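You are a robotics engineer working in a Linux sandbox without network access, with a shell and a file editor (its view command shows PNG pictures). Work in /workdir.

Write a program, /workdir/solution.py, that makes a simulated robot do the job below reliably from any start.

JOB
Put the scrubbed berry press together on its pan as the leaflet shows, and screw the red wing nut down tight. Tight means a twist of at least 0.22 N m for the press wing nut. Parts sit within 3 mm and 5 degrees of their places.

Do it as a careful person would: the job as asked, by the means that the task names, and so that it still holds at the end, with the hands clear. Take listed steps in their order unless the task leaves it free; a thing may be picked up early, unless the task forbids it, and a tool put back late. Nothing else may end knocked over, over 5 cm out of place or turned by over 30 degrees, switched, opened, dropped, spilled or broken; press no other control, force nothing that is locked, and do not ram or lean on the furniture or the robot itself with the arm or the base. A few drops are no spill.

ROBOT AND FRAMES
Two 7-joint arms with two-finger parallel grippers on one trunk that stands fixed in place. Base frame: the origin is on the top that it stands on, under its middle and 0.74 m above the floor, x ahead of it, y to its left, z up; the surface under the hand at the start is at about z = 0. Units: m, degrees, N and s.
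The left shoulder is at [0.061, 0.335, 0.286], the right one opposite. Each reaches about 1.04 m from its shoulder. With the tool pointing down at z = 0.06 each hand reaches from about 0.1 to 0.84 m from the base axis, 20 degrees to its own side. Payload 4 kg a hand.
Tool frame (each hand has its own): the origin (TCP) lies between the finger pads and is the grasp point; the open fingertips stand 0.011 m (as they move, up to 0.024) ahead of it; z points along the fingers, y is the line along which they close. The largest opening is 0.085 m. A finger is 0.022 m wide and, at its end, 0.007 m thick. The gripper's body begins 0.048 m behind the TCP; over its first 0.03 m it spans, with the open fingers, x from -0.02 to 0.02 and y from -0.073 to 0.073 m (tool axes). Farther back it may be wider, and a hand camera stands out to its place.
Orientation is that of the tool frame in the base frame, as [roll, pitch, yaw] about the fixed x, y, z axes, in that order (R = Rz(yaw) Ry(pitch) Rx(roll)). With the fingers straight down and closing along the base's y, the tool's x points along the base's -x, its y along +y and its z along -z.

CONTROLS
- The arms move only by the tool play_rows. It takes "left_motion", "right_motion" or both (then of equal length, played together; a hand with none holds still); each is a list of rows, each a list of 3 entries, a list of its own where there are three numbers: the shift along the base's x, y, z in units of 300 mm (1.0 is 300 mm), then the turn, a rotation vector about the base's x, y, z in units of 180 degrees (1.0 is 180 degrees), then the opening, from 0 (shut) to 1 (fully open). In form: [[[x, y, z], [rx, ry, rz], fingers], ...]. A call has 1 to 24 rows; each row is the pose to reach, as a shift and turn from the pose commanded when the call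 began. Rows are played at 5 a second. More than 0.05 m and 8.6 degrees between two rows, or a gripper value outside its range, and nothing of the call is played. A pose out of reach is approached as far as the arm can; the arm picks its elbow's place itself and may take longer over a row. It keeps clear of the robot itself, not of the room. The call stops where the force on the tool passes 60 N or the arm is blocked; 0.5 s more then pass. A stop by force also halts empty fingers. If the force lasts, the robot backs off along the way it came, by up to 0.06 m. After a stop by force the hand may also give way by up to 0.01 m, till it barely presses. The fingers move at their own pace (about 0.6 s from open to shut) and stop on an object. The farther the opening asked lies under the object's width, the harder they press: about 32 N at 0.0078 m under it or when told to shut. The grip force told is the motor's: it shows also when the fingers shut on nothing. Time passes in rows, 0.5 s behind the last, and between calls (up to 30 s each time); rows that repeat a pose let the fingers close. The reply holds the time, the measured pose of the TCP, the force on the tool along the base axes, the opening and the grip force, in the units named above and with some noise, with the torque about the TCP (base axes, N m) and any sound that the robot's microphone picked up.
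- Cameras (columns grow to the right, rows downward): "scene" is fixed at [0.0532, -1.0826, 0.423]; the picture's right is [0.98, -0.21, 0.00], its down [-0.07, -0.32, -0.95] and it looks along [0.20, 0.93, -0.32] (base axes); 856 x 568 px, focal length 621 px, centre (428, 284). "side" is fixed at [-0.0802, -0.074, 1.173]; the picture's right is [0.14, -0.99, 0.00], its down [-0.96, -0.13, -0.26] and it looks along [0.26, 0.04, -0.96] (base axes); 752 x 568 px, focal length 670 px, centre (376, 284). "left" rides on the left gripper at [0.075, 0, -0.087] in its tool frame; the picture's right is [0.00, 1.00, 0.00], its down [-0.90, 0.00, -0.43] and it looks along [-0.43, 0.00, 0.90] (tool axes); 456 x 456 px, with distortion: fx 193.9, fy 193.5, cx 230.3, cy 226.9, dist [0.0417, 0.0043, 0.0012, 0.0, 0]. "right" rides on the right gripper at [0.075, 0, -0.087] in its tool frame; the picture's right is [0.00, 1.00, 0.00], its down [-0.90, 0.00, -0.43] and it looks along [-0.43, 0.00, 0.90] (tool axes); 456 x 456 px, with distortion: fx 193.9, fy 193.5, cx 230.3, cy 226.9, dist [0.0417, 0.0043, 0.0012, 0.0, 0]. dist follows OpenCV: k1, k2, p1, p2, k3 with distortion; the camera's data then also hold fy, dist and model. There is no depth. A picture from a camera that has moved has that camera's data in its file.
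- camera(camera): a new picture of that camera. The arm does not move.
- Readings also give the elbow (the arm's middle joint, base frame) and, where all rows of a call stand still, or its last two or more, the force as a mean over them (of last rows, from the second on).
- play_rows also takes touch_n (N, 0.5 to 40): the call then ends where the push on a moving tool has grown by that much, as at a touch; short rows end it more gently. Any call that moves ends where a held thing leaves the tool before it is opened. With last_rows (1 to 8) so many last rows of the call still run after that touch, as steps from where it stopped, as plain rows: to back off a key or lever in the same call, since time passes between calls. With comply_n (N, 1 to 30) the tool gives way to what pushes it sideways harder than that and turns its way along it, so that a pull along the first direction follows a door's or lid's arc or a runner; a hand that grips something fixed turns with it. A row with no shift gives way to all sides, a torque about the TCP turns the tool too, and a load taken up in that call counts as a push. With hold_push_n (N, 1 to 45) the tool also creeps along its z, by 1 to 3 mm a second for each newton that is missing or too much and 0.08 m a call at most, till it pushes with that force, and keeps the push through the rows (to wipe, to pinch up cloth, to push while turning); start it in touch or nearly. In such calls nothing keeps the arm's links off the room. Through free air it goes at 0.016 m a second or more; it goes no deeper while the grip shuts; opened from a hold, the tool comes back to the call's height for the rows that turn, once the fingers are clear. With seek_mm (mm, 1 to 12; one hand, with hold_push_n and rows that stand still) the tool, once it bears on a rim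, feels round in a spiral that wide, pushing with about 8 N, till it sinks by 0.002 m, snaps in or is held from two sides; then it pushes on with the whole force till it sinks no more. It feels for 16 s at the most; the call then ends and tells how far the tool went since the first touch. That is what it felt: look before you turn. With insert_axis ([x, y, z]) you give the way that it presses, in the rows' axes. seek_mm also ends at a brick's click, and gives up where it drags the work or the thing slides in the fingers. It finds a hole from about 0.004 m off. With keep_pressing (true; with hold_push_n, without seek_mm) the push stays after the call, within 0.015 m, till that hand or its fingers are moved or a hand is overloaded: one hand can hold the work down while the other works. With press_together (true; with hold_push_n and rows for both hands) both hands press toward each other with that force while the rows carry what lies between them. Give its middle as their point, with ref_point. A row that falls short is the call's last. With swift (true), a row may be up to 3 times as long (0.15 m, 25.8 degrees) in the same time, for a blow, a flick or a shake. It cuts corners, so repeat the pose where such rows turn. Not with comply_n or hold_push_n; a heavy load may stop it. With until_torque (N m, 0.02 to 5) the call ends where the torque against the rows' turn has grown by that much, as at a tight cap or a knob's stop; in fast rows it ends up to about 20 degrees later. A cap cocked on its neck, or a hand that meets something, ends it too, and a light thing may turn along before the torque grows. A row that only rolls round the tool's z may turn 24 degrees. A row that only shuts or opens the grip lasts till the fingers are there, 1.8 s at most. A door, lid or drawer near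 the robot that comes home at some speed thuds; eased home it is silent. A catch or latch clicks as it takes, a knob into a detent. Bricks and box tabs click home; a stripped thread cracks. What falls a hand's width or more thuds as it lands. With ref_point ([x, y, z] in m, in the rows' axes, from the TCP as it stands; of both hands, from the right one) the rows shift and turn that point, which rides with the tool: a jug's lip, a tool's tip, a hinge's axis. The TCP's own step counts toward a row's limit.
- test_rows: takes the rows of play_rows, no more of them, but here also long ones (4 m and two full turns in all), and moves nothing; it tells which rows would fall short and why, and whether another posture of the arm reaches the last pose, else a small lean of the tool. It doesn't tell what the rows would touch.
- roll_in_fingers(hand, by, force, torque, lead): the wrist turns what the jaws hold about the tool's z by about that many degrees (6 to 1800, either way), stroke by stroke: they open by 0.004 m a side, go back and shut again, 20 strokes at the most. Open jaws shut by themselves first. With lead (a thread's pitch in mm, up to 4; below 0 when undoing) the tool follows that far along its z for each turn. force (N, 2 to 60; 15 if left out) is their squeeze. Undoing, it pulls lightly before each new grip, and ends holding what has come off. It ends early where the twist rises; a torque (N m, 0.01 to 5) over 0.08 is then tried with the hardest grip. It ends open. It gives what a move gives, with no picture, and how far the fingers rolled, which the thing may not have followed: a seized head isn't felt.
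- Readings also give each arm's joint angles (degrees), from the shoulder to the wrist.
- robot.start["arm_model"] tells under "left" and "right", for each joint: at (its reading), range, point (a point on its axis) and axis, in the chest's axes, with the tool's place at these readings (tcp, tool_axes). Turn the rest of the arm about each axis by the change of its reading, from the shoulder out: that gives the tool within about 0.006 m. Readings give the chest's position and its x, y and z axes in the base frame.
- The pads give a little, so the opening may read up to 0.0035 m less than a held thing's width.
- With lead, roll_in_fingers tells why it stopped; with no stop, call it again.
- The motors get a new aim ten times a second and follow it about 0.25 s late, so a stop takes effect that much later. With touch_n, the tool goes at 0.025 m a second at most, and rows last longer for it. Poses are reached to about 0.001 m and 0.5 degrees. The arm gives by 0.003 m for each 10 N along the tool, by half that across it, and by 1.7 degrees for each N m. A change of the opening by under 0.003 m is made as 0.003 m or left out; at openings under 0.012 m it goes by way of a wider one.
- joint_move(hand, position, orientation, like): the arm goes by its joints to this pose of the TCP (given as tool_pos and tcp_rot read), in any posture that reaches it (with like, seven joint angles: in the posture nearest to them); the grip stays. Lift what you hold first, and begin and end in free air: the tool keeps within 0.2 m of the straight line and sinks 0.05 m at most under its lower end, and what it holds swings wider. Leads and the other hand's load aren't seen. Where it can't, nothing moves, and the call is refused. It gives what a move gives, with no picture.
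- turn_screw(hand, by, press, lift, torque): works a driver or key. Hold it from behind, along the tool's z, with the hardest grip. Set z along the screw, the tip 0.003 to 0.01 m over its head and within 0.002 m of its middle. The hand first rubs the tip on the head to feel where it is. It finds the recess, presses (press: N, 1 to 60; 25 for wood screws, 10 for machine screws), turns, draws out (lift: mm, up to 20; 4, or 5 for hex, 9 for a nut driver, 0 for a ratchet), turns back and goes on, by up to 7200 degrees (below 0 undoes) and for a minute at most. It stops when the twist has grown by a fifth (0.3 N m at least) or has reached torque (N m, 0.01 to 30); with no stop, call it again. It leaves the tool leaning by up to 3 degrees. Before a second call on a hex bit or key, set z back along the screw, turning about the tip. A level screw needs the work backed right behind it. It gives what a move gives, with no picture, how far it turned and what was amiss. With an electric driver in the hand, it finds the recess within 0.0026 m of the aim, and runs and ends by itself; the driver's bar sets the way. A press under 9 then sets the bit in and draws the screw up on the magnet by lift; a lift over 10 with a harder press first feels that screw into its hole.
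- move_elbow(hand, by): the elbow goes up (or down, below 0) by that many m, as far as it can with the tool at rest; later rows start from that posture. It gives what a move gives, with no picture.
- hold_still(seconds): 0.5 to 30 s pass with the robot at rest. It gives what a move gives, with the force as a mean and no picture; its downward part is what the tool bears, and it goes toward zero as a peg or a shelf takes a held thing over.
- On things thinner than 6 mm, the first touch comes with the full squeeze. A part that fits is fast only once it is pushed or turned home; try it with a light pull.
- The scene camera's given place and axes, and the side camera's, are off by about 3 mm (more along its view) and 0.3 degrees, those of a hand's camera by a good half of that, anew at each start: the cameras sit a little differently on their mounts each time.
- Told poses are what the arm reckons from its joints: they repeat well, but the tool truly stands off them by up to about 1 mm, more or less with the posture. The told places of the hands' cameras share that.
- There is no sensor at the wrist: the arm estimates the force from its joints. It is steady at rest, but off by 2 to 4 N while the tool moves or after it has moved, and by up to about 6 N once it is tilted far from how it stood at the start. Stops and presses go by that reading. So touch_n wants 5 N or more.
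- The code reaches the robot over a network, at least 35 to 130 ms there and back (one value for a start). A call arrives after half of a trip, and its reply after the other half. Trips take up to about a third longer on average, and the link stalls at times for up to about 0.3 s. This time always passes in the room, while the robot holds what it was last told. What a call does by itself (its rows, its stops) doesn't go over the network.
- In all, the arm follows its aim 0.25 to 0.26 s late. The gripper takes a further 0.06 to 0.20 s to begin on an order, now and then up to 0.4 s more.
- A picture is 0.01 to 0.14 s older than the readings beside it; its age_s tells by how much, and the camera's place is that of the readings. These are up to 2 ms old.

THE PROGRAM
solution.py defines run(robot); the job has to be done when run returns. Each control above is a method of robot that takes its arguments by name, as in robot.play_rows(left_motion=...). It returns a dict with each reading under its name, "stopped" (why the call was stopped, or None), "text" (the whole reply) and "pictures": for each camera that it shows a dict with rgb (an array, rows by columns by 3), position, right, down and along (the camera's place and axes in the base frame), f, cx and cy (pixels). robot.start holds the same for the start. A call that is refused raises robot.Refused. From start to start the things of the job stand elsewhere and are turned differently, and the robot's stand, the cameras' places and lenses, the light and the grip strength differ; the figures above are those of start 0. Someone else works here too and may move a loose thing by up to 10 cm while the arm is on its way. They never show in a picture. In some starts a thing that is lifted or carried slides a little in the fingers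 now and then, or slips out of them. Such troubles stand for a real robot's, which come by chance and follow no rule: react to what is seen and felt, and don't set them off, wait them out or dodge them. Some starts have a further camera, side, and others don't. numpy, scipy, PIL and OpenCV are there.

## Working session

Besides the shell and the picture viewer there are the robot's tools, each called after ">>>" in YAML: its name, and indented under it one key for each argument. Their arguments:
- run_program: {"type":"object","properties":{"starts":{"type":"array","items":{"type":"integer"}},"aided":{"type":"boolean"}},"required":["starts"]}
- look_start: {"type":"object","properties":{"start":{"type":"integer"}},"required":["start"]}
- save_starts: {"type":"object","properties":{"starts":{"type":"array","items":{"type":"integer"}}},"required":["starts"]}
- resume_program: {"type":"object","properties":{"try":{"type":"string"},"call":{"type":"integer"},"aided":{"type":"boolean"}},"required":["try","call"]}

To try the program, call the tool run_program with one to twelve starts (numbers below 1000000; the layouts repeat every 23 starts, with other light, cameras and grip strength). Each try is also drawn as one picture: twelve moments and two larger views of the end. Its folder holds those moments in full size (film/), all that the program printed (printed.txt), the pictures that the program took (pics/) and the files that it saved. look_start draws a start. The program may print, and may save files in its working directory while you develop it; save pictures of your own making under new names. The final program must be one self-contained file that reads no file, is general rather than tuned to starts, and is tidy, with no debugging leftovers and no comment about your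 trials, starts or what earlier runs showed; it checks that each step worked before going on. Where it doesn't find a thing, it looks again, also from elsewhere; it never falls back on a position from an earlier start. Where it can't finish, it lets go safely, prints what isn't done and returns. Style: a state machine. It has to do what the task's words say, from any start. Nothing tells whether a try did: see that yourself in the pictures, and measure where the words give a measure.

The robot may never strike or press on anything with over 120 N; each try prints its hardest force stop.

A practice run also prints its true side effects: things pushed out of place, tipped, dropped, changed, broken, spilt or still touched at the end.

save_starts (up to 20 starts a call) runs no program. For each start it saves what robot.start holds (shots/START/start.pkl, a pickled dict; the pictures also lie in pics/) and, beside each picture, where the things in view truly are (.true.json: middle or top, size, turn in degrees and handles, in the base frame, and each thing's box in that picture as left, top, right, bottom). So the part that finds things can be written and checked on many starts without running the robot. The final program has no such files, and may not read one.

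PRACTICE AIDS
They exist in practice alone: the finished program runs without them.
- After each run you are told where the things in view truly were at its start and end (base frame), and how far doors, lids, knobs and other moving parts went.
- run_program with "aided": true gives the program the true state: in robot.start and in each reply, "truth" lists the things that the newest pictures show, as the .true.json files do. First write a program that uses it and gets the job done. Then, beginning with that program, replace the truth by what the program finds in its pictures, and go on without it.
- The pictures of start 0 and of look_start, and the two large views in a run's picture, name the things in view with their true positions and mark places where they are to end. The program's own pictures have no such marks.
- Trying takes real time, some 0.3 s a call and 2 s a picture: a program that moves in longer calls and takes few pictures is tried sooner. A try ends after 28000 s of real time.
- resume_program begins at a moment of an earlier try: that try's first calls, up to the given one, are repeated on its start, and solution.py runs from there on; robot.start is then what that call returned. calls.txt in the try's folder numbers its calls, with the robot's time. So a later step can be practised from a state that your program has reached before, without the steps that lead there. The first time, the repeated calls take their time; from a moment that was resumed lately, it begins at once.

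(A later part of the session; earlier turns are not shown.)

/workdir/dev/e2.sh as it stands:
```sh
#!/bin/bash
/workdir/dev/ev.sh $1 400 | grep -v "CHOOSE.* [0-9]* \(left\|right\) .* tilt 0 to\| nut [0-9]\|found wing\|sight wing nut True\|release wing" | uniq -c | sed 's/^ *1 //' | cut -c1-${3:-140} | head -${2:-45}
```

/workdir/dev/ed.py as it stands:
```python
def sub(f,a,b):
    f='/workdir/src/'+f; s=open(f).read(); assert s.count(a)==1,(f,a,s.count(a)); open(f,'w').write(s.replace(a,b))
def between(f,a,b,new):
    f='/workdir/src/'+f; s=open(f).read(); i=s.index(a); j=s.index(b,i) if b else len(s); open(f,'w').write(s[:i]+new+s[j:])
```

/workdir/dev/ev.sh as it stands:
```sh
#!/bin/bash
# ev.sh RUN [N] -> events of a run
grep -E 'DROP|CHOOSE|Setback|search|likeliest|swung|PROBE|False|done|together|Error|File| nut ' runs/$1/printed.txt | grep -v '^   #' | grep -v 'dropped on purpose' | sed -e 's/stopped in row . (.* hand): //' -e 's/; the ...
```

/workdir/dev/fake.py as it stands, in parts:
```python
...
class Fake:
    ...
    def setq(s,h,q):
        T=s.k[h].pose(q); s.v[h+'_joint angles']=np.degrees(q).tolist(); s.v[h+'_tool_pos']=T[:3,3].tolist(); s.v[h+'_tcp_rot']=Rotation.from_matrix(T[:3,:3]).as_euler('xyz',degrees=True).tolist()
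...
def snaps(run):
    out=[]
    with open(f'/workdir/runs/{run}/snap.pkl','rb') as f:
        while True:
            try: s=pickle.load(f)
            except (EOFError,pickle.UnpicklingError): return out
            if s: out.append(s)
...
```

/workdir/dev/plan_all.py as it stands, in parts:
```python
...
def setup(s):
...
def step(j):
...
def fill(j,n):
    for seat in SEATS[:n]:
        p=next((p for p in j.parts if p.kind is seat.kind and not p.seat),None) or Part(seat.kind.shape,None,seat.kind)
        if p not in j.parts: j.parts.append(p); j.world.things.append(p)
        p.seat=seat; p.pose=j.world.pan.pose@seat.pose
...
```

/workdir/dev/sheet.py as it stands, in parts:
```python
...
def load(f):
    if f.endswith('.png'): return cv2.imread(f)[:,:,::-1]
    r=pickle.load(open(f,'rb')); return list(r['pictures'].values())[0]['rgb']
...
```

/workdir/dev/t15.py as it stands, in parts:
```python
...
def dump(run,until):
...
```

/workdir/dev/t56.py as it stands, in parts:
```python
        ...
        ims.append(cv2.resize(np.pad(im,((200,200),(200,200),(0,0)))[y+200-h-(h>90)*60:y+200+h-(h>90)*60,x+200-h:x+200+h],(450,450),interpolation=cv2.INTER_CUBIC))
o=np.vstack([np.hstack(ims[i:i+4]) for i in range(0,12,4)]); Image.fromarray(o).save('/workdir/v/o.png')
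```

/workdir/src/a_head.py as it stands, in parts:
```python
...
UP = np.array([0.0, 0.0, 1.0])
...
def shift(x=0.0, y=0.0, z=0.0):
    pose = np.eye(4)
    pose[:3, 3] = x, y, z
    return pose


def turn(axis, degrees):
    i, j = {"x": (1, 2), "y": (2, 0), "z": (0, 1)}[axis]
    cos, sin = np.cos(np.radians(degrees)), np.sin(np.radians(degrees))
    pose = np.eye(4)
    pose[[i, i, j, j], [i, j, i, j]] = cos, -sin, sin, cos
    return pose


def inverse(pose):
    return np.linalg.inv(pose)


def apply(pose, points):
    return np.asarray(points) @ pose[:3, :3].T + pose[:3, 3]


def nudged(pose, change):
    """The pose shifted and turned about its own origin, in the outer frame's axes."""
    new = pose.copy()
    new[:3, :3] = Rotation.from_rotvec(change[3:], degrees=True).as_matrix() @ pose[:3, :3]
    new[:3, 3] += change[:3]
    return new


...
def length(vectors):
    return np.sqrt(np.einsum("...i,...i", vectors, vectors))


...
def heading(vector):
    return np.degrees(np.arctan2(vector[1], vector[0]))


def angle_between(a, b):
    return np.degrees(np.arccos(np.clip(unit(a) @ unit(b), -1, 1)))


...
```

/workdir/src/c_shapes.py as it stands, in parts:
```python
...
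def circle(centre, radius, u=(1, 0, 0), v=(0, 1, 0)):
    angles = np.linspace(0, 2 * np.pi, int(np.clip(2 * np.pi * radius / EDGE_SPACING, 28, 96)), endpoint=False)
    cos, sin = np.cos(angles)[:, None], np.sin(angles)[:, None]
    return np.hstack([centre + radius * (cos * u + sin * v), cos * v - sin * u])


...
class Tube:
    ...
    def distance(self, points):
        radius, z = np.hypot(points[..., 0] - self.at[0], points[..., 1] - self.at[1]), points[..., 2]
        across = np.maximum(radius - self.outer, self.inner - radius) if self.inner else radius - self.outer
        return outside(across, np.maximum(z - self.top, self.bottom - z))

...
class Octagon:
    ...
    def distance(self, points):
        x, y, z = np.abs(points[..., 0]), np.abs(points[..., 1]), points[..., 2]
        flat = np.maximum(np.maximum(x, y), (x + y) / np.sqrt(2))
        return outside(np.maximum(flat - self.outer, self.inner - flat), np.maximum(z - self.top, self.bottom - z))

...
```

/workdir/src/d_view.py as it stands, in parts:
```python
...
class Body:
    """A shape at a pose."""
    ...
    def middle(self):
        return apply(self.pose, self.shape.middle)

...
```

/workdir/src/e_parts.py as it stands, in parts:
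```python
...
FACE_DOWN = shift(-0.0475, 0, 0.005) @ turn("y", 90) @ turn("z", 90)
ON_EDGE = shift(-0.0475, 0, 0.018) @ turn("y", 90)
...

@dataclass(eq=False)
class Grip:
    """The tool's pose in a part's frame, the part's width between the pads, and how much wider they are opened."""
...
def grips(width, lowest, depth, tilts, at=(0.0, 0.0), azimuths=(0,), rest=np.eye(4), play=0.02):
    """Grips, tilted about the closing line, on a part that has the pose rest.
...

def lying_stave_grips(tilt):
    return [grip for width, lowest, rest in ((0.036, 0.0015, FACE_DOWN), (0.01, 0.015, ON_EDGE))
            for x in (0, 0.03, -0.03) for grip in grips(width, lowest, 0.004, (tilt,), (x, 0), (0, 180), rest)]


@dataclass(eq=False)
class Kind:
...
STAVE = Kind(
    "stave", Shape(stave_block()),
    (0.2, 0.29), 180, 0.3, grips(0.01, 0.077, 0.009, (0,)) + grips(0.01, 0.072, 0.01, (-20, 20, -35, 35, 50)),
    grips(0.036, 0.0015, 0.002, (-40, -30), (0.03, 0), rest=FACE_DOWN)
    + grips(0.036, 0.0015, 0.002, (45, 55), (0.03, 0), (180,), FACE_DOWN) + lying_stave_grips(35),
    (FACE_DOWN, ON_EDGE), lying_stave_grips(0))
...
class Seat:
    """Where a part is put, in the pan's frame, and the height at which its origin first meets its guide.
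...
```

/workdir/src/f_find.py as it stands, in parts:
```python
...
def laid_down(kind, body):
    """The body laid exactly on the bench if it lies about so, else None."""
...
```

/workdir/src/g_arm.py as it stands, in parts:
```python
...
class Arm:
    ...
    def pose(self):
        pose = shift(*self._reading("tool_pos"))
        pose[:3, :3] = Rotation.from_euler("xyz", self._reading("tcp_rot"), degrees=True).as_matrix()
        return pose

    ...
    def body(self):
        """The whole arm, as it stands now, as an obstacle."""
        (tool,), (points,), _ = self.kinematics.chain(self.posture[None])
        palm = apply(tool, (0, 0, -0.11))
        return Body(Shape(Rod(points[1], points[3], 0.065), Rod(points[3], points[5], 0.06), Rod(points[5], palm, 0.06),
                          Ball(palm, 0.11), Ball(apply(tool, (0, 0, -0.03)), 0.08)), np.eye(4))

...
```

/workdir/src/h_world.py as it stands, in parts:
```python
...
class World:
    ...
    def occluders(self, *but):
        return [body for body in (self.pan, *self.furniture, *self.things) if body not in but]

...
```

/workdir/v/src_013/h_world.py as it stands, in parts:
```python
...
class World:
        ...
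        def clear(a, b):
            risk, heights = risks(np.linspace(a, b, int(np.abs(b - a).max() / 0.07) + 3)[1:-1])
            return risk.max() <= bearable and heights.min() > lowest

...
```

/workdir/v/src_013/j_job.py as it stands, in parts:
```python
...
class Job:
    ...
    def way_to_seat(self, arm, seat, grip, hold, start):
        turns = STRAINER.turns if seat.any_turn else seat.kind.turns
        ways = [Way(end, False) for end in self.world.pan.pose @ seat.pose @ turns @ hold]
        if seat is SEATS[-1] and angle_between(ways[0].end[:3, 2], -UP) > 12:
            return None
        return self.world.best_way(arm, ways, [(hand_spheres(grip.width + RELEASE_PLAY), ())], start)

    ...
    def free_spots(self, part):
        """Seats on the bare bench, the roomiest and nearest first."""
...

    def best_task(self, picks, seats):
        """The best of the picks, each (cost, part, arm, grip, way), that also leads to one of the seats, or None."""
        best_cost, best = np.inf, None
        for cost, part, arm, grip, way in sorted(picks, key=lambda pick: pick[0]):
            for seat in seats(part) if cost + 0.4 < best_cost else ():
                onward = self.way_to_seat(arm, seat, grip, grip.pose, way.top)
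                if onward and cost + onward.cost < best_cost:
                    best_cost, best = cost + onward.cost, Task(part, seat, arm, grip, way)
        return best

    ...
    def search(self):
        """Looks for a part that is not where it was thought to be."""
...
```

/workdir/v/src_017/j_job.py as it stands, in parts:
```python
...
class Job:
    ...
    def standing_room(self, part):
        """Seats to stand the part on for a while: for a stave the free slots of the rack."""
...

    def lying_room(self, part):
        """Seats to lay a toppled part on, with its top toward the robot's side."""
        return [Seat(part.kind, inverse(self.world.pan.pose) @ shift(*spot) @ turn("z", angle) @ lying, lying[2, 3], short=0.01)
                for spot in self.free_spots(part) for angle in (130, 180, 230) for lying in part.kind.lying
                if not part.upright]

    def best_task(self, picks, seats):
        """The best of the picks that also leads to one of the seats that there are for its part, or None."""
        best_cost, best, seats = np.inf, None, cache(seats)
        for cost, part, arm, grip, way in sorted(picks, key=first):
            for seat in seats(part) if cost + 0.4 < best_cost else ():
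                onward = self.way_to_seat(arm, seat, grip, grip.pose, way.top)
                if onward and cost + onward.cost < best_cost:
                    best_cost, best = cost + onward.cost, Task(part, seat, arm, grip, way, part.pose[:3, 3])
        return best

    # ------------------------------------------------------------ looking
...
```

View /workdir/v/o1.png

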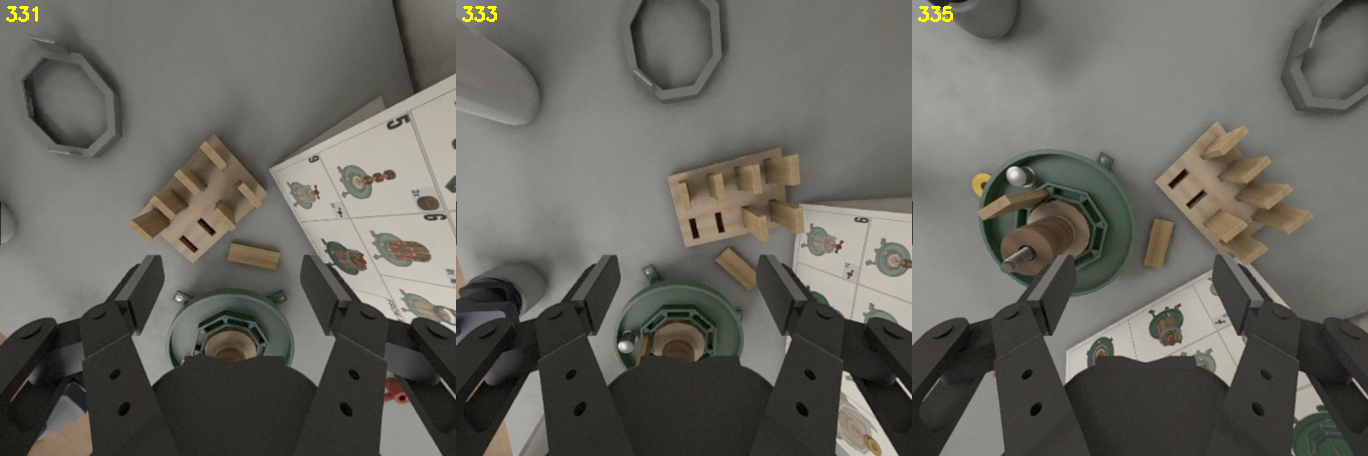

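```bash
cd /workdir/dev; cat t46.py; grep -h "search stave" ../runs/0{17,18,19,23,26,28}_*/printed.txt | awk '{print $4,$5,$6,$8}' | tr -d '[],' | awk '{printf "%s:%s ", $4, $3} END {print ""}'
```

```text
"""Monte-Carlo: lying strainer / stave plans"""
from plan_all import *
K={'strainer':STRAINER,'stave':STAVE,'nut':NUT}[sys.argv[1]]
for s in map(int,sys.argv[2:]):
    rng=np.random.default_rng(s)
    for rep in range(2):
        j=setup(s); fill(j,0 if K is STRAINER else 6+rep*4); p=next(p for p in j.parts if p.kind is K and not p.seat); home=p.middle*[1,1,0]
        while True:
            p.pose=shift(*(home+apply(turn('z',rng.uniform(0,360)),(rng.uniform(0,0.08) if K is STRAINER else rng.uniform(0.06,0.15),0,0))))@turn('z',rng.uniform(0,360))@K.lying[0]
            if min(o.distance(p.points).min() for o in j.world.occluders(p))>0.003: break
        if K is STAVE:
            for q in j.parts:
                if q.kind is K and q is not p and not q.seat: q.kind=replace(K)
        line=f'{s} {p.middle[:2].round(2)} {round(heading(p.pose[:2,2]))} '
        for k in range(5):
            if p.seat: break
            line+=step(j)
        print(line,flush=True)
32:64.1 39:60.9 90:25.8 113:21.6 90:39.2 0:47.5 90:25.7 90:26.1 112:21.0 103:16.0 20:67.6 20:67.6 20:67.6 21:66.0 21:67.3 22:67.9 87:10.4 90:5.0 90:5.0 92:38.6 115:35.0 90:38.7 90:5.0 13:68.5 11:90.3 87:33.7 68:43.9 8:79.6 86:33.4 90:5.0 96:61.5 105:17.2 90:5.0 108:31.9 81:19.0 83:23.5 0:47.5 90:5.0 91:25.6 2:79.1 7:69.9 8:68.9 2:78.5 90:27.1 90:5.0 89:16.2 90:5.0 90:5.0 90:5.0 90:5.0 0:53.5 0:102.7 0:53.5 0:53.5 0:102.7 0:53.5 0:53.5 0:53.5 108:23.6 105:29.2 0:102.3 90:26.1 90:5.0 89:19.7 90:68.3 109:20.0 106:16.2 93:78.4 15:115.3 15:115.1 90:5.0 90:5.0 115:35.9 102:17.8 104:16.2 90:5.0 105:15.8 81:22.6 0:53.5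 49:53.4 0:102.6 102:15.5 108:19.2 90:5.0 14:57.6 79:72.4 91:11.2 105:17.9 35:62.2 99:19.5 90:26.6 8:53.2 90:5.0 33:57.0 4:116.3 4:116.3 4:116.3 4:116.2 0:116.4 36:59.8 90:5.0 13:56.7 111:21.9 90:5.0 
```

```bash
cd /workdir; python3 - <<'E'
import glob,re
import numpy as np
out=[]
for f in sorted(glob.glob('runs/0[12]*/printed.txt')):
    on=False;k=0
    for l in open(f):
        if 'CHOOSE' in l:
            m=re.search(r'CHOOSE stave .* grip (\d+) .* tilt (\d+) to',l); on=bool(m) and int(m[2])>15; k=0
            if on: g,t=m[1],m[2]
        elif on and ' sight stave' in l and k<3:
            k+=1
            m=re.search(r'err \[(.*?)\]',l)
            if m and k in(1,2): out.append((f[5:16],g,t,k,'True' in l,eval(m[1])))
for k in (1,2):
    a=np.array([o[5] for o in out if o[3]==k]); print(k,len(a),np.percentile(abs(a),[50,80,90,100],axis=0).round(1).tolist())
print([o for o in out if o[3]==2 and max(abs(o[5][0]),abs(o[5][1]))>2.5])
E
```

```text
1 90 [[0.4, 0.1, 0.4], [0.7, 1.0, 0.8], [0.9, 1.5, 1.2], [8.9, 19.6, 16.4]]
2 88 [[0.4, 0.1, 0.5], [0.8, 1.2, 1.0], [1.1, 1.5, 1.3], [2.1, 8.4, 7.8]]
[('017_start10', '16', '113', 2, True, (-0.4, 2.6, 0.7)), ('017_start9/', '13', '89', 2, True, (-1.6, -8.4, -1.8)), ('028_start53', '7', '91', 2, True, (-1.1, -3.2, 0.2))]
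```

```bash
cd /workdir/dev; cat > t72.py <<'E'
"""library of true toppled stave poses (rack frame) -> /tmp/lib.pkl"""
from fake import *
lib=[]
for d in sorted(glob.glob('/workdir/runs/0[12]*')):
    run=d.split('/')[-1]
    if not os.path.exists(d+'/snap.pkl') or int(run[:3])<17: continue
    txt=open(d+'/printed.txt').read().splitlines()
    ok={int(l.split()[0][1:]) for l in txt if ' search stave' in l and 'err' in l and max(map(abs,eval(l.split('err ')[1].split(' tilt')[0])))<4}
    S=snaps(run); seen=[]
    for a,b in zip(S,S[1:]):
        if a['what']=='search' and b['what']=='choose' and b['n'] in ok and a['task']:
            k,p,seat,_=b['parts'][a['task']['part']]
            if k=='stave' and seat is None and p[2,2]<.97 and a['task']['seat'][2,2]>.9:
                rel=inverse(b['rack'])@p
                if any(np.abs(rel-s).max()<.02 for s in seen): continue
                seen.append(rel); m=apply(rel,STAVE.shape.middle)
                if length(m[:2])<.25: lib.append(rel); print(run,b['n'],m,round(angle_between(p[:3,2],UP)))
pickle.dump(lib,open('/workdir/dev/lib.pkl','wb')); print(len(lib))
E
python3 t72.py | tail -70 | cut -c1-60 | paste - - 
```

```text
017_start10 58 [-0.0079  0.0436  0.0641] 32	017_start10 80 [-0.0136  0.0482  0.0609] 39
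017_start10 152 [-0.0167  0.077   0.0258] 90	017_start11 135 [-0.0229 -0.0488  0.0257] 90
017_start11 208 [-0.02    0.0538  0.0261] 90	017_start15 63 [-0.0744  0.05    0.021 ] 112
017_start15 168 [-0.1043 -0.0696  0.016 ] 103	017_start15 216 [ 0.0341 -0.0345  0.0676] 20
017_start16 165 [-0.0734 -0.1521  0.005 ] 90	017_start16 186 [ 0.0877 -0.0234  0.0386] 92
017_start16 270 [0.0774 0.0578 0.035 ] 115	017_start17 69 [0.0364 0.0453 0.0387] 90
017_start17 150 [ 0.0715 -0.1341  0.005 ] 90	017_start3 87 [ 0.0482 -0.02    0.0439] 68
017_start4 148 [-0.032  -0.1304  0.0172] 105	017_start4 199 [-0.0019  0.1186  0.005 ] 90
017_start4 220 [0.0884 0.0159 0.0319] 108	017_start9 89 [-0.0855  0.0512  0.019 ] 81
017_start9 188 [-0.0201 -0.1839  0.005 ] 90	017_start9 209 [-0.0513 -0.0589  0.0256] 91
028_start37 229 [-0.072  -0.0495  0.0236] 108	028_start37 345 [-0.1054  0.0658  0.0292] 105
028_start42 443 [ 0.0273 -0.0236  0.0261] 90	028_start42 521 [0.0927 0.0876 0.005 ] 90
028_start46 339 [-0.0814  0.0411  0.02  ] 109	028_start46 644 [-0.1568 -0.0532  0.0784] 93
028_start46 1010 [-0.1717 -0.1174  0.1153] 15	028_start49 337 [-0.1366  0.0033  0.005 ] 90
028_start49 359 [ 0.1121 -0.0163  0.005 ] 90	028_start49 380 [-0.0751 -0.0265  0.0359] 115
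028_start50 227 [-0.0461 -0.1217  0.0178] 102	028_start50 359 [0.1063 0.0014 0.0162] 104
028_start51 225 [-0.0982 -0.0478  0.0158] 105	028_start51 481 [-0.0495  0.0664  0.0534] 49
028_start52 284 [-0.0589 -0.131   0.0155] 102	028_start52 360 [ 0.0847 -0.0473  0.0192] 108
028_start53 315 [-0.1084 -0.0669  0.005 ] 90	028_start53 336 [ 0.0236 -0.0233  0.0576] 14
028_start53 721 [-0.0784  0.113   0.0724] 79	028_start53 927 [-0.0829 -0.1002  0.0112] 91
028_start53 981 [ 0.0396 -0.1214  0.0179] 105	028_start54 532 [-0.099  -0.0215  0.0195] 99
028_start55 377 [-0.053   0.012   0.0266] 90	028_start55 584 [ 0.0329 -0.1419  0.005 ] 90
028_start55 646 [ 0.033  -0.0455  0.057 ] 33	028_start56 334 [0.0745 0.112  0.005 ] 90
028_start57 312 [ 0.0737 -0.0502  0.0219] 111	028_start57 518 [-0.0111 -0.2354  0.005 ] 90
48	
```

```bash
cd /workdir/dev; cat > t73.py <<'E'
"""MC of library stave poses: t73.py SEED COUNT"""
from plan_all import *
import copy
lib=[r for r in pickle.load(open('lib.pkl','rb')) if apply(r,STAVE.shape.middle)[2]<.045]
seed,count=map(int,sys.argv[1:3]); only=set(map(int,sys.argv[3:]))
J={}
def case(n):
    rng=np.random.default_rng(n); s=int(rng.integers(23))
    if s not in J:
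        j=setup(s); fill(j,13); J[s]=j,[a.posture for a in j.arms],next(p for p in j.parts if p.kind is STAVE and not p.seat)
    j,qs,p=J[s]; p.seat=None; j.mishaps.clear(); j.setbacks=0; j.active=None
    if p not in j.world.things: j.world.things.append(p)
    for a,q in zip(j.arms,qs): j.readings.robot.setq(a.hand,q)
    j.readings.values.update(j.readings.robot.v)
    for a in j.arms: j.world.resting[a]=a.body(); a.aim=a.pose
    while True:
        rel=lib[rng.integers(len(lib))]; F=np.diag([*rng.choice([-1,1],2),1,1.]); rel=F@rel@np.diag([F[0,0]*F[1,1],1,1,1])
        if laid_down(STAVE,Body(STAVE.shape,rel)): rel=nudged(rel,np.append(rng.normal(size=2)*.015,[0,0,0,rng.normal()*20]))
        p.pose=j.rack.pose@rel
        if min(o.distance(p.points).min() for o in j.world.occluders(p,j.rack))>0.001 and j.rack.distance(p.points).min()>-.005 and abs(p.middle[1]-j.world.pan.pose[1,3])<.58: return s,j,p
if __name__=='__main__':
  for n in only or range(seed,seed+count):
    s,j,p=case(n); t0=time.time()
    line=f'{n} L{s} {p.middle.round(3)} {round(heading(p.pose[:2,2]))} '
    for k in range(5):
        if p.seat: break
        line+=step(j)
    print(line,round(time.time()-t0),flush=True)
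E
(OMP_NUM_THREADS=1 timeout 560 python3 t73.py 0 100 > /tmp/a0.txt 2>&1 &  OMP_NUM_THREADS=1 timeout 560 python3 t73.py 100 100 > /tmp/a1.txt 2>&1; wait); cat /tmp/a0.txt /tmp/a1.txt | wc -l; grep -c "no grip" /tmp/a0.txt /tmp/a1.txt; cat /tmp/a0.txt /tmp/a1.txt | grep -E "no |LAY.*LAY|Error" | cut -c1-170
```

```text
160
/tmp/a0.txt:8
/tmp/a1.txt:10
0 L19 [0.335 0.425 0.026] 173 sta/90:1.5l26[LAY] sta/90:0.5l22[LAY] sta/90:0.8l6[ASIDE] sta:0.9l3  9
4 L16 [0.351 0.112 0.005] -135 [no grip on the stave]  3
7 L21 [0.322 0.36  0.036] 90 sta/115:1.0r20s[LAY] sta/90:0.5r16[LAY] sta/90:1.1r3  6
9 L9 [0.233 0.217 0.019] 68 sta/99:1.4r22[LAY] sta/90:0.5r24[LAY] sta/90:0.7r23[LAY] sta/90:1.4r7[ASIDE] sta:0.8l1  12
14 L3 [0.335 0.228 0.021] 99 sta/112:0.7r14[LAY] sta/90:0.7l22[LAY] sta/90:0.6l23[LAY] sta/90:0.6l22[LAY] sta/90:0.5l24[LAY]  16
15 L21 [0.299 0.381 0.016] 105 sta/105:1.0r10s[LAY] sta/90:0.5r10[LAY] sta/90:0.8r6[ASIDE] sta:0.6l0  8
21 L6 [0.261 0.335 0.036] 100 sta/115:0.8r20[LAY] sta/90:0.5r16[LAY] sta/90:1.9r17[ASIDE] sta:1.0r3  7
31 L12 [0.308 0.052 0.016] -106 [no grip on the stave]  4
32 L20 [0.393 0.309 0.026] -84 sta/91:1.5l10[LAY] sta/90:0.8l22[LAY] sta/90:0.5l22[LAY] sta/90:0.8l23[LAY] sta/90:0.7l24[LAY]  19
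33 L20 [0.284 0.296 0.024] -53 [no grip on the stave]  5
36 L8 [0.145 0.299 0.035] 91 [no grip on the stave]  3
38 L5 [0.431 0.352 0.036] 92 sta/115:0.7l20[LAY] sta/90:0.5l16[LAY] sta/90:0.4l18[LAY] sta/90:0.5l16[LAY] sta/90:0.4l18[LAY]  15
42 L2 [0.466 0.257 0.005] -24 [no grip on the stave]  2
43 L11 [0.344 0.068 0.018] -33 sta/102:1.0l22[LAY] sta/90:0.5l22[LAY] sta/90:0.9r7[ASIDE] sta:0.7r0  8
44 L15 [0.387 0.315 0.016] 111 sta/103:1.1l22[LAY] sta/90:0.6l24[LAY] sta/90:0.6l22[LAY] sta/90:0.6l24[LAY] sta/90:1.0l23[LAY]  24
46 L11 [ 0.139 -0.025  0.011] -57 [no grip on the stave]  6
52 L22 [0.217 0.029 0.036] -62 sta/115:1.4r16[LAY] sta/90:0.5r18[LAY] sta/90:0.6r20[LAY] sta/90:0.7r32[LAY] sta/90:0.5r28[LAY]  27
53 L17 [0.445 0.413 0.026] -178 sta/90:1.1l26[LAY] sta/90:0.5l22[LAY] sta/90:1.1l8[ASIDE] sta:0.8l3  14
57 L1 [ 0.189 -0.032  0.016] -89 sta/104:1.2l26[LAY] sta/90:0.5l22[LAY] sta/90:0.8l23[LAY] sta/90:0.6l22[LAY] sta/90:0.6l6[ASIDE]  18
59 L18 [0.371 0.323 0.005] 106 sta/90:1.1r10[LAY] sta/90:0.5r10[LAY] sta/90:1.1r7[ASIDE] sta:0.6l0  13
60 L4 [0.253 0.413 0.005] -147 sta/90:1.0l10[LAY] sta/90:0.6l22[LAY] sta/90:0.5l23[LAY] sta/90:0.6l22[LAY] sta/90:0.5l24[LAY]  25
62 L10 [0.203 0.263 0.02 ] 86 sta/109:0.9r10[LAY] sta/90:1.5r22f[LAY] sta/90:0.6r23[LAY] sta/90:1.4l6[ASIDE] sta:0.8l1  17
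63 L10 [0.285 0.261 0.02 ] 92 sta/109:0.8r10[LAY] sta/90:1.5r22f[LAY] sta/90:0.6r23[LAY] sta/90:1.4l6[ASIDE] sta:0.8l1  17
68 L11 [0.25  0.2   0.029] 90 sta/105:0.8r18[LAY] sta/90:0.5r16[LAY] sta/90:0.6r20[LAY] sta/90:0.8r3  17
69 L1 [0.146 0.173 0.016] 100 sta/105:0.9r10[LAY] sta/90:0.7r22[LAY] sta/90:0.8l22[LAY] sta/90:0.6l23[LAY] sta/90:0.7l6[ASIDE]  20
71 L21 [0.206 0.346 0.005] 126 sta/90:0.8r10[LAY] sta/90:0.5r10[LAY] sta/90:0.8r6[ASIDE] sta:0.6l0  12
77 L1 [0.178 0.163 0.032] 58 sta/108:0.8r16[LAY] sta/90:0.5r20[LAY] sta/90:0.8r18[LAY] sta/90:0.5r18[LAY] sta/90:1.5l3  22
79 L2 [0.495 0.325 0.005] 91 [no grip on the stave]  3
80 L20 [0.379 0.263 0.016] -83 [no grip on the stave]  5
100 L17 [0.245 0.408 0.018] 179 sta/105:1.5l10s[LAY] sta/90:0.6l22[LAY] sta/90:1.1l8[ASIDE] sta:0.8l3  8
105 L6 [0.208 0.329 0.036] 92 sta/115:1.0r20[LAY] sta/90:0.5r16[LAY] sta/90:1.9r17[ASIDE] sta:1.0r3  8
107 L2 [0.479 0.441 0.011] 109 [no grip on the stave]  3
109 L12 [0.309 0.07  0.02 ] -120 [no grip on the stave]  4
110 L13 [0.362 0.196 0.005] -138 [no grip on the stave]  2
112 L4 [0.388 0.463 0.016] 36 sta/103:0.7l22[LAY] sta/90:0.5l22[LAY] sta/90:0.5l23[LAY] sta/90:0.6l24[LAY] sta/90:0.8r22[LAY]  15
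113 L6 [0.187 0.272 0.026] 122 sta/90:1.4r10[LAY] sta/90:0.6r22[LAY] sta/90:1.8r11[ASIDE] sta:0.7r0  8
114 L3 [0.515 0.257 0.016] 49 sta/102:0.8l22[LAY] sta/90:0.6l23[LAY] sta/90:0.6l22[LAY] sta/90:0.5l24[LAY] sta/90:0.7l10[LAY]  17
119 L9 [0.215 0.031 0.022] -71 sta/111:1.5r10[LAY] sta/90:0.6r22[LAY] sta/90:0.6r23[LAY] sta/90:0.6r22[LAY] sta/90:0.5r24[LAY]  16
120 L7 [0.401 0.003 0.019] -44 [no grip on the stave]  3
121 L6 [0.192 0.275 0.026] 99 sta/90:1.6r10[LAY] sta/90:0.6r22[LAY] sta/90:1.8r11[ASIDE] sta:0.7r0  8
122 L19 [0.38  0.447 0.018] 8 sta/105:0.7l22[LAY] sta/90:0.5l22[LAY] sta/90:0.5l24[LAY] sta/90:1.0l6[ASIDE] sta:0.9l3  12
125 L10 [0.262 0.081 0.019] -52 sta/99:1.2l23[LAY] sta/90:0.6l22[LAY] sta/90:0.8r22[LAY] sta/90:0.6r23[LAY] sta/90:0.7r22[LAY]  17
126 L6 [0.321 0.249 0.026] -168 sta/90:1.5r26[LAY] sta/90:0.4r22[LAY] sta/90:1.9r11[ASIDE] sta:0.7r0  8
127 L11 [0.157 0.087 0.026] 131 sta/90:1.5r10[LAY] sta/90:0.6r22[LAY] sta/90:0.8r7[ASIDE] sta:0.7r0  7
133 L12 [0.316 0.062 0.019] 127 [no grip on the stave]  7
134 L18 [0.305 0.281 0.022] 89 sta/111:0.7r14[LAY] sta/90:0.6r10[LAY] sta/90:1.1r7[ASIDE] sta:0.6l0  6
135 L10 [0.203 0.263 0.02 ] 86 sta/109:0.9r10[LAY] sta/90:1.5r22f[LAY] sta/90:0.6r23[LAY] sta/90:1.4l6[ASIDE] sta:0.8l1  10
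137 L11 [ 0.261 -0.009  0.019] -36 [no grip on the stave]  5
138 L14 [0.179 0.372 0.005] 99 sta/90:1.3r14s[LAY] sta/90:0.9r22[LAY] sta/90:0.6r23[LAY] sta/90:0.5r22[LAY] sta/90:0.5r24[LAY]  15
139 L10 [0.185 0.233 0.026] 99 sta/91:1.3r12[LAY] sta/90:0.7r22[LAY] sta/90:0.6r23[LAY] sta/90:0.8r6[ASIDE] sta:0.7r0  14
141 L8 [0.261 0.301 0.035] 91 sta/115:0.7r20[LAY] sta/90:0.5r16[LAY] sta/90:1.7r17[ASIDE] sta:0.8r1  12
144 L7 [0.458 0.007 0.005] -3 sta/90:1.3l24[LAY] sta/90:0.5l22[LAY] sta/90:0.6l23[LAY] sta/90:0.6l22[LAY] sta/90:0.7l10[LAY]  24
146 L20 [0.432 0.275 0.011] -112 [no grip on the stave]  8
148 L2 [0.381 0.25  0.016] -87 [no grip on the stave]  5
149 L7 [0.309 0.166 0.021] 92 sta/112:0.8r12[LAY] sta/90:0.8r22[LAY] sta/90:0.6r23[LAY] sta/90:0.8r7[ASIDE] sta:0.7r1  16
154 L6 [0.204 0.383 0.005] 139 sta/90:0.8r10[LAY] sta/90:0.6r22[LAY] sta/90:1.8r11[ASIDE] sta:0.7r0  12
155 L2 [0.372 0.243 0.005] -150 [no grip on the stave]  4
161 L22 [0.228 0.231 0.029] 99 sta/105:0.8r16[LAY] sta/90:0.5r18[LAY] sta/90:0.6r20[LAY] sta/90:0.7r32[LAY] sta/90:0.5r28[LAY]  23
163 L10 [0.341 0.096 0.011] -109 sta/91:0.7l12[LAY] sta/90:0.6l22[LAY] sta/90:0.8r23[LAY] sta/90:1.1r7[ASIDE] sta:0.7r0  21
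167 L17 [0.26  0.454 0.011] 80 sta/91:1.0l7[LAY] sta/90:0.7l7[LAY] sta/90:0.8l9[ASIDE] sta:0.8l3  14
170 L18 [0.33  0.303 0.005] -163 [no grip on the stave]  3
171 L18 [0.405 0.284 0.021] 96 sta/112:0.7r14[LAY] sta/90:0.6r10[LAY] sta/90:1.1r7[ASIDE] sta:0.6l0  13
175 L17 [0.423 0.311 0.02 ] -85 sta/109:1.0l10[LAY] sta/90:1.1l22f[LAY] sta/90:0.7r8[ASIDE] sta:0.7l1  13
```

```bash
cd /workdir/dev; python3 - <<'E'
from ed import *
between('j_job.py','    def lying_room(','    def best_task(','''    def lying_room(self, part):
        """Seats to lay a toppled part on, from which an arm can pick it up with a grip that also stands it up."""
        if part.upright:
            return []

        def reaches(arm, grip, seat):
            return self.way_to_seat(arm, seat, grip, grip.pose, arm.posture)

        kind, to_pan, stands = part.kind, inverse(self.world.pan.pose), self.standing_room(part)
        able = [(arm, grip) for arm in self.arms for grip in kind.spare_grips + kind.grips
                if any(reaches(arm, grip, seat) for seat in stands)]
        seats = [Seat(kind, to_pan @ shift(*spot) @ turn("z", angle) @ lying, lying[2, 3], short=0.01)
                 for spot in self.free_spots(part) for angle in range(0, 360, 60) for lying in kind.lying]
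        return [seat for seat in seats if any(reaches(arm, grip, seat) for arm, grip in able)]

''')
between('e_parts.py','def lying_stave_grips(','@dataclass(eq=False)\nclass Kind','''def lying_stave_grips(tilt):
    return [grip for width, lowest, rest, play in ((0.036, 0.0015, FACE_DOWN, 0.01), (0.01, 0.015, ON_EDGE, 0.02))
            for x in (0, 0.035, -0.035) for grip in grips(width, lowest, 0.004, (tilt,), (x, 0), (0, 180), rest, play)]


''')
sub('e_parts.py','''    grips(0.036, 0.0015, 0.002, (-40, -30), (0.03, 0), rest=FACE_DOWN)
    + grips(0.036, 0.0015, 0.002, (45, 55), (0.03, 0), (180,), FACE_DOWN) + lying_stave_grips(35),''','''    grips(0.036, 0.0015, 0.002, (-40, -30), (0.03, 0), (0,), FACE_DOWN, 0.01)
    + grips(0.036, 0.0015, 0.002, (45, 55), (0.03, 0), (180,), FACE_DOWN, 0.01) + lying_stave_grips(35),''')
E
(OMP_NUM_THREADS=1 timeout 560 python3 t73.py 0 82 > /tmp/a0.txt 2>&1 &  OMP_NUM_THREADS=1 timeout 560 python3 t73.py 100 78 > /tmp/a1.txt 2>&1; wait); cat /tmp/a0.txt /tmp/a1.txt | wc -l; grep -c "no grip" /tmp/a0.txt /tmp/a1.txt; cat /tmp/a0.txt /tmp/a1.txt | grep -E "no |LAY.*LAY|Error" | cut -c1-170
```

```text
160
/tmp/a0.txt:5
/tmp/a1.txt:9
31 L12 [0.308 0.052 0.016] -106 [no grip on the stave]  5
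33 L20 [0.284 0.296 0.024] -53 [no grip on the stave]  8
36 L8 [0.145 0.299 0.035] 91 [no grip on the stave]  4
46 L11 [ 0.139 -0.025  0.011] -57 [no grip on the stave]  8
79 L2 [0.495 0.325 0.005] 91 [no grip on the stave]  3
107 L2 [0.479 0.441 0.011] 109 [no grip on the stave]  6
109 L12 [0.309 0.07  0.02 ] -120 [no grip on the stave]  7
110 L13 [0.362 0.196 0.005] -138 [no grip on the stave]  4
120 L7 [0.401 0.003 0.019] -44 [no grip on the stave]  5
133 L12 [0.316 0.062 0.019] 127 [no grip on the stave]  11
137 L11 [ 0.261 -0.009  0.019] -36 [no grip on the stave]  5
146 L20 [0.432 0.275 0.011] -112 [no grip on the stave]  8
148 L2 [0.381 0.25  0.016] -87 [no grip on the stave]  5
155 L2 [0.372 0.243 0.005] -150 [no grip on the stave]  4
```

```bash
cd /workdir/dev; cat > t74.py <<'E'
from t73 import *
ims=[]
for n in map(int,sys.argv[3:]):
    s,j,p=case(n); w=j.world; im=np.full((340,340,3),255,np.uint8); c=p.middle
    def px(P): return np.round(np.column_stack([170-(P[:,1]-c[1])*700,170-(P[:,0]-c[0])*700])).astype(int)
    for b in [*w.occluders()]:
        col=(255,0,0) if b is p else (0,140,0) if b is w.pan else (0,0,255) if b in w.furniture else (90,90,90)
        for u in px(b.points): cv2.circle(im,tuple(u.tolist()),0 if b is not p else 1,col,-1)
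    cv2.putText(im,f'{n} L{s} tilt {angle_between(p.pose[:3,2],UP):.0f}',(4,14),0,.5,(0,0,0)); cv2.circle(im,tuple(px(p.pose[None,:3,3])[0].tolist()),4,(0,0,0),1); cv2.rectangle(im,(0,0),(339,339),(0,0,0)); ims.append(im)
while len(ims)%5: ims.append(ims[0]*0)
cv2.imwrite('/workdir/v/o.png',np.vstack([np.hstack(ims[i:i+5]) for i in range(0,len(ims),5)])[...,::-1])
E
python3 t74.py 0 0 31 33 36 46 79 107 109 110 120 133 137 146 148 155
```

```text
(no output)
```

View /workdir/v/o.png

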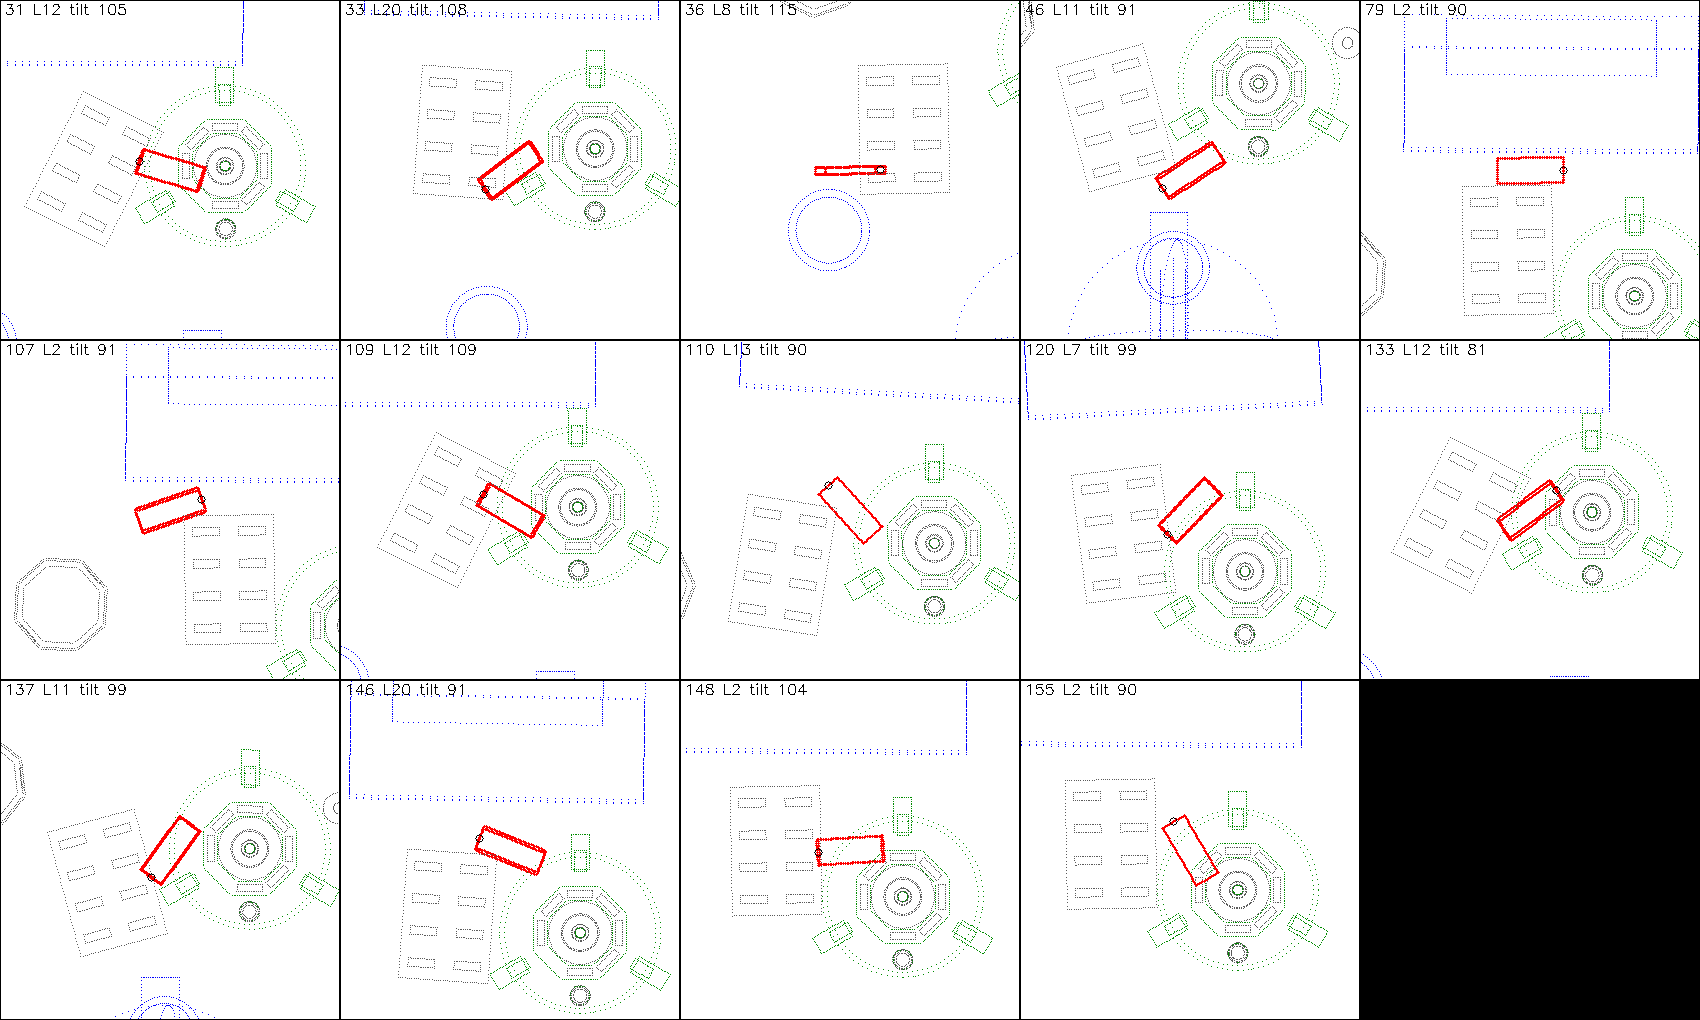

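```bash
cd /workdir; dev/e2.sh 028_start46 32; echo; dev/e2.sh 028_start53 75 | tail -62
```

```text
Setback in grasp: the held thing left the tool
@151 likeliest [(0.86, 472, 0), (0.25, 474, 0)]
@151 search spacer [419.1, -310.5, 11.0] tilt 0 err [-0.9, -0.5, 0.0] tilt 0
@244 DROP 0.1 [1.3, 1.0, 0.0, 0.0, 1.1, -1.2] racked 8
@255 likeliest [(0.57, 336, 89), (0.5, 445, 90), (0.46, 363, 91), (0.45, 434, 82), (0.44, 586, 26)]
@255 search stave [313.4, 159.8, 19.7] tilt 89
Setback in check: the stave is not seen in its place
@317 likeliest [(0.92, 493, 90), (0.84, 392, 90), (0.84, 391, 90), (0.83, 417, 90), (0.82, 415, 89)]
@317 search stave [260.8, -184.0, 68.3] tilt 90 err [-0.2, -0.0, 0.3] tilt 90
@328 DROP 0.1 [0.7, 3.3, -0.0, -1.3, 3.5, -0.2] racked 5
@339 likeliest [(0.84, 458, 110), (0.84, 458, 109), (0.27, 380, 7), (0.25, 230, 1), (0.23, 415, 8)]
@339 search stave [208.6, 22.9, 20.0] tilt 109 err [-0.4, -0.1, -1.0] tilt 110
@339 CHOOSE stave ASIDE left grip 22 course 0.0 tilt 109 to tilt 90 cost 0.9 [212.1, 67.5]
Setback in grasp: the held thing left the tool
@364 likeliest [(0.87, 422, 106), (0.73, 499, 105), (0.71, 498, 105), (0.51, 424, 110), (0.19, 417, 1)]
@364 search stave [206.3, 4.6, 16.2] tilt 106 err [0.3, -0.4, -0.8] tilt 105
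@364 CHOOSE stave ASIDE left grip 26 course 0.0 tilt 106 to tilt 90 cost 1.4 [210.3, 50.2]
@378 swung [0.4, 0.0, -0.7, -0.0, -0.4, -0.0] sup 0.81 tilt 90.3 err [0.0, -0.3, -0.6] tilt 90
@382 swung [-0.5, 0.0, 0.7, 0.0, 0.4, -0.0] sup 0.83 tilt 89.6 err [-0.3, -0.1, -1.6] tilt 90
@500 CHOOSE stave ASIDE left grip 24 course 0.0 tilt 90 to tilt 90 cost 0.7 [452.6, 234.4]
@515 swung [-0.3, -0.0, 1.0, -0.0, 0.5, -0.0] sup 0.81 tilt 89.6 err [-0.0, -0.3, -0.6] tilt 90
@518 swung [-0.4, 0.0, 0.2, -0.0, -0.3, -0.0] sup 0.78 tilt 90.2 err [-0.7, -0.5, -1.3] tilt 90
@527 CHOOSE stave ASIDE left grip 23 course 0.0 tilt 90 to tilt 90 cost 0.9 [531.8, 314.3]
@541 swung [-0.3, -0.0, 0.3, -0.0, 0.2, -0.0] sup 0.84 tilt 90.2 err [0.1, -0.7, -0.7] tilt 90
@543 swung [-0.2, 0.0, 0.9, -0.0, -0.4, -0.0] sup 0.84 tilt 89.9 err [0.4, -0.4, -1.5] tilt 90
@551 CHOOSE stave ASIDE left grip 23 course 0.0 tilt 90 to tilt 90 cost 0.5 [515.9, 276.0]
@564 swung [-0.4, 0.0, 1.0, 0.0, -0.3, 0.0] sup 0.84 tilt 89.6 err [0.4, -0.8, -1.3] tilt 90
@567 swung [-0.2, -0.0, 0.6, -0.0, -0.3, 0.0] sup 0.85 tilt 89.8 err [0.0, 0.2, -1.3] tilt 90
@576 CHOOSE stave ASIDE right grip 7 course 0.0 tilt 90 to tilt 0 cost 0.8 [435.8, 156.4]
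@593 swung [-0.4, 0.0, 2.1, -0.0, 0.6, 0.0] sup 0.84 tilt 0.5 err [-1.0, -0.2, -1.3] tilt 0
@595 swung [-1.5, 0.0, 0.1, -0.0, -0.9, 0.0] sup 0.89 tilt 0.9 err [-1.2, 0.0, -3.1] tilt 1
@633 sight stave False [0.15, 41.0] [0.0, 0.0] err [3.4, 7.3, -11.4] tilt 20

@413 CHOOSE stave 12 right grip 1 course 0.0 tilt 7 to tilt 0 cost 0.7 [438.5, 73.3]
@427 swung [-26.7, 0.0, 6.2, -0.0, -19.5, -0.0] sup 0.65 tilt 19.6 err [-12.0, 0.2, -0.5] tilt 0
@431 swung [0.6, 0.0, -0.1, 0.0, -0.0, 0.0] sup 0.8 tilt 0.2 err [-9.4, 0.4, -4.4] tilt 19
@436 swung [1.4, 0.0, -0.3, 0.0, 0.8, 0.0] sup 0.81 tilt 1.2 err [-9.2, -0.6, -3.7] tilt 19
@436 PROBE 0.1694
@443 swung [1.9, 0.0, -0.3, 0.0, 1.3, 0.0] sup 0.8 tilt 1.2 err [-7.8, -0.6, -3.2] tilt 18
@443 PROBE 0.1697
@450 swung [1.8, -0.0, -0.1, 0.0, 1.4, 0.0] sup 0.8 tilt 1.9 err [-7.7, -1.0, -3.6] tilt 17
@450 PROBE 0.1694
@457 swung [1.2, -0.0, 0.0, 0.0, 1.0, 0.0] sup 0.81 tilt 0.8 err [-6.8, -0.1, -3.3] tilt 15
@457 PROBE 0.1699
@464 swung [1.5, -0.0, -0.1, 0.0, 1.1, 0.0] sup 0.8 tilt 1.6 err [-7.1, -0.7, -3.4] tilt 15
@464 PROBE 0.1698
@471 swung [-0.1, -0.0, 0.4, 0.0, 0.4, 0.0] sup 0.79 tilt 0.4 err [-7.0, -0.7, -3.2] tilt 13
@471 PROBE 0.1704
@478 swung [0.4, -0.0, 0.2, -0.0, 0.4, 0.0] sup 0.77 tilt 0.5 err [-6.6, -0.5, -3.2] tilt 13
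@478 PROBE 0.1706
@485 swung [-0.5, -0.0, 0.4, 0.0, 0.1, -0.0] sup 0.78 tilt 0.3 err [-6.9, -0.7, -3.7] tilt 11
@485 PROBE 0.1705
@494 swung [0.9, -0.0, -0.2, -0.0, 0.5, 0.0] sup 0.73 tilt 0.4 err [-6.2, 0.5, -4.0] tilt 11
Setback in insert: the stave did not go home
@498 swung [1.8, 0.0, -1.0, 0.0, 1.1, 0.0] sup 0.78 tilt 1.0 err [-5.7, -0.6, -3.4] tilt 11
@502 swung [0.9, 0.0, -0.4, -0.0, 0.5, -0.0] sup 0.74 tilt 0.6 err [-4.7, -0.6, -2.7] tilt 10
@508 swung [1.4, 0.0, -0.1, 0.0, 0.6, 0.0] sup 0.77 tilt 0.7 err [-4.0, -0.4, -27.4] tilt 9
@513 CHOOSE stave ASIDE right grip 25 course 0.006 tilt 90 to tilt 90 cost 1.1 [400.2, 4.5]
@527 swung [-0.2, 0.0, -0.6, -0.0, 0.8, 0.0] sup 0.79 tilt 90.9 err [-0.5, 0.2, 0.3] tilt 90
@529 swung [-0.3, -0.0, 0.9, -0.0, -0.4, -0.0] sup 0.85 tilt 89.5 err [-0.2, 0.8, -0.2] tilt 89
@539 CHOOSE stave ASIDE right grip 6 course 0.0 tilt 90 to tilt 0 cost 0.9 [196.5, 286.1]
@555 swung [-0.8, 0.0, 0.7, 0.0, -0.2, -0.0] sup 0.67 tilt 0.3 err [0.5, -0.6, -1.1] tilt 0
@559 swung [-0.2, -0.0, 0.2, -0.0, -0.1, 0.0] sup 0.55 tilt 0.4 err [0.2, 0.2, -1.2] tilt 0
@593 PROBE 0.186
@600 PROBE 0.1861
@606 PROBE 0.1857
@613 PROBE 0.1863
@618 PROBE 0.1858
@625 PROBE 0.1861
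@630 PROBE 0.1859
@635 PROBE 0.1863
Setback in insert: the stave did not go home
@653 PROBE 0.1859
@660 PROBE 0.186
@666 PROBE 0.1855
@672 PROBE 0.1861
@679 PROBE 0.1857
@686 PROBE 0.186
@693 PROBE 0.1855
@700 PROBE 0.1863
Setback in check: the stave is not seen in its place
@721 likeliest [(0.89, 475, 79), (0.72, 452, 87), (0.7, 509, 80), (0.32, 263, 9), (0.26, 304, 8)]
@721 search stave [264.0, 6.9, 72.4] tilt 79 err [0.0, -0.1, -0.6] tilt 80
@721 CHOOSE stave ASIDE left grip 6 course 0.0 tilt 79 to tilt 0 cost 1.2 [310.1, 13.5]
@740 swung [-0.9, 0.0, 0.2, 0.0, -0.5, -0.0] sup 0.87 tilt 0.7 err [-0.6, 0.5, -2.7] tilt 1
@744 swung [-0.3, 0.0, 0.3, -0.0, -0.1, 0.0] sup 0.89 tilt 0.3 err [-0.7, 0.5, -2.8] tilt 1
@775 PROBE 0.1601
@782 PROBE 0.1723
@789 PROBE 0.1722
@796 PROBE 0.1716
@803 PROBE 0.1728
@808 PROBE 0.1727
@813 PROBE 0.1726
@821 PROBE 0.1733
Setback in insert: the stave did not go home
```

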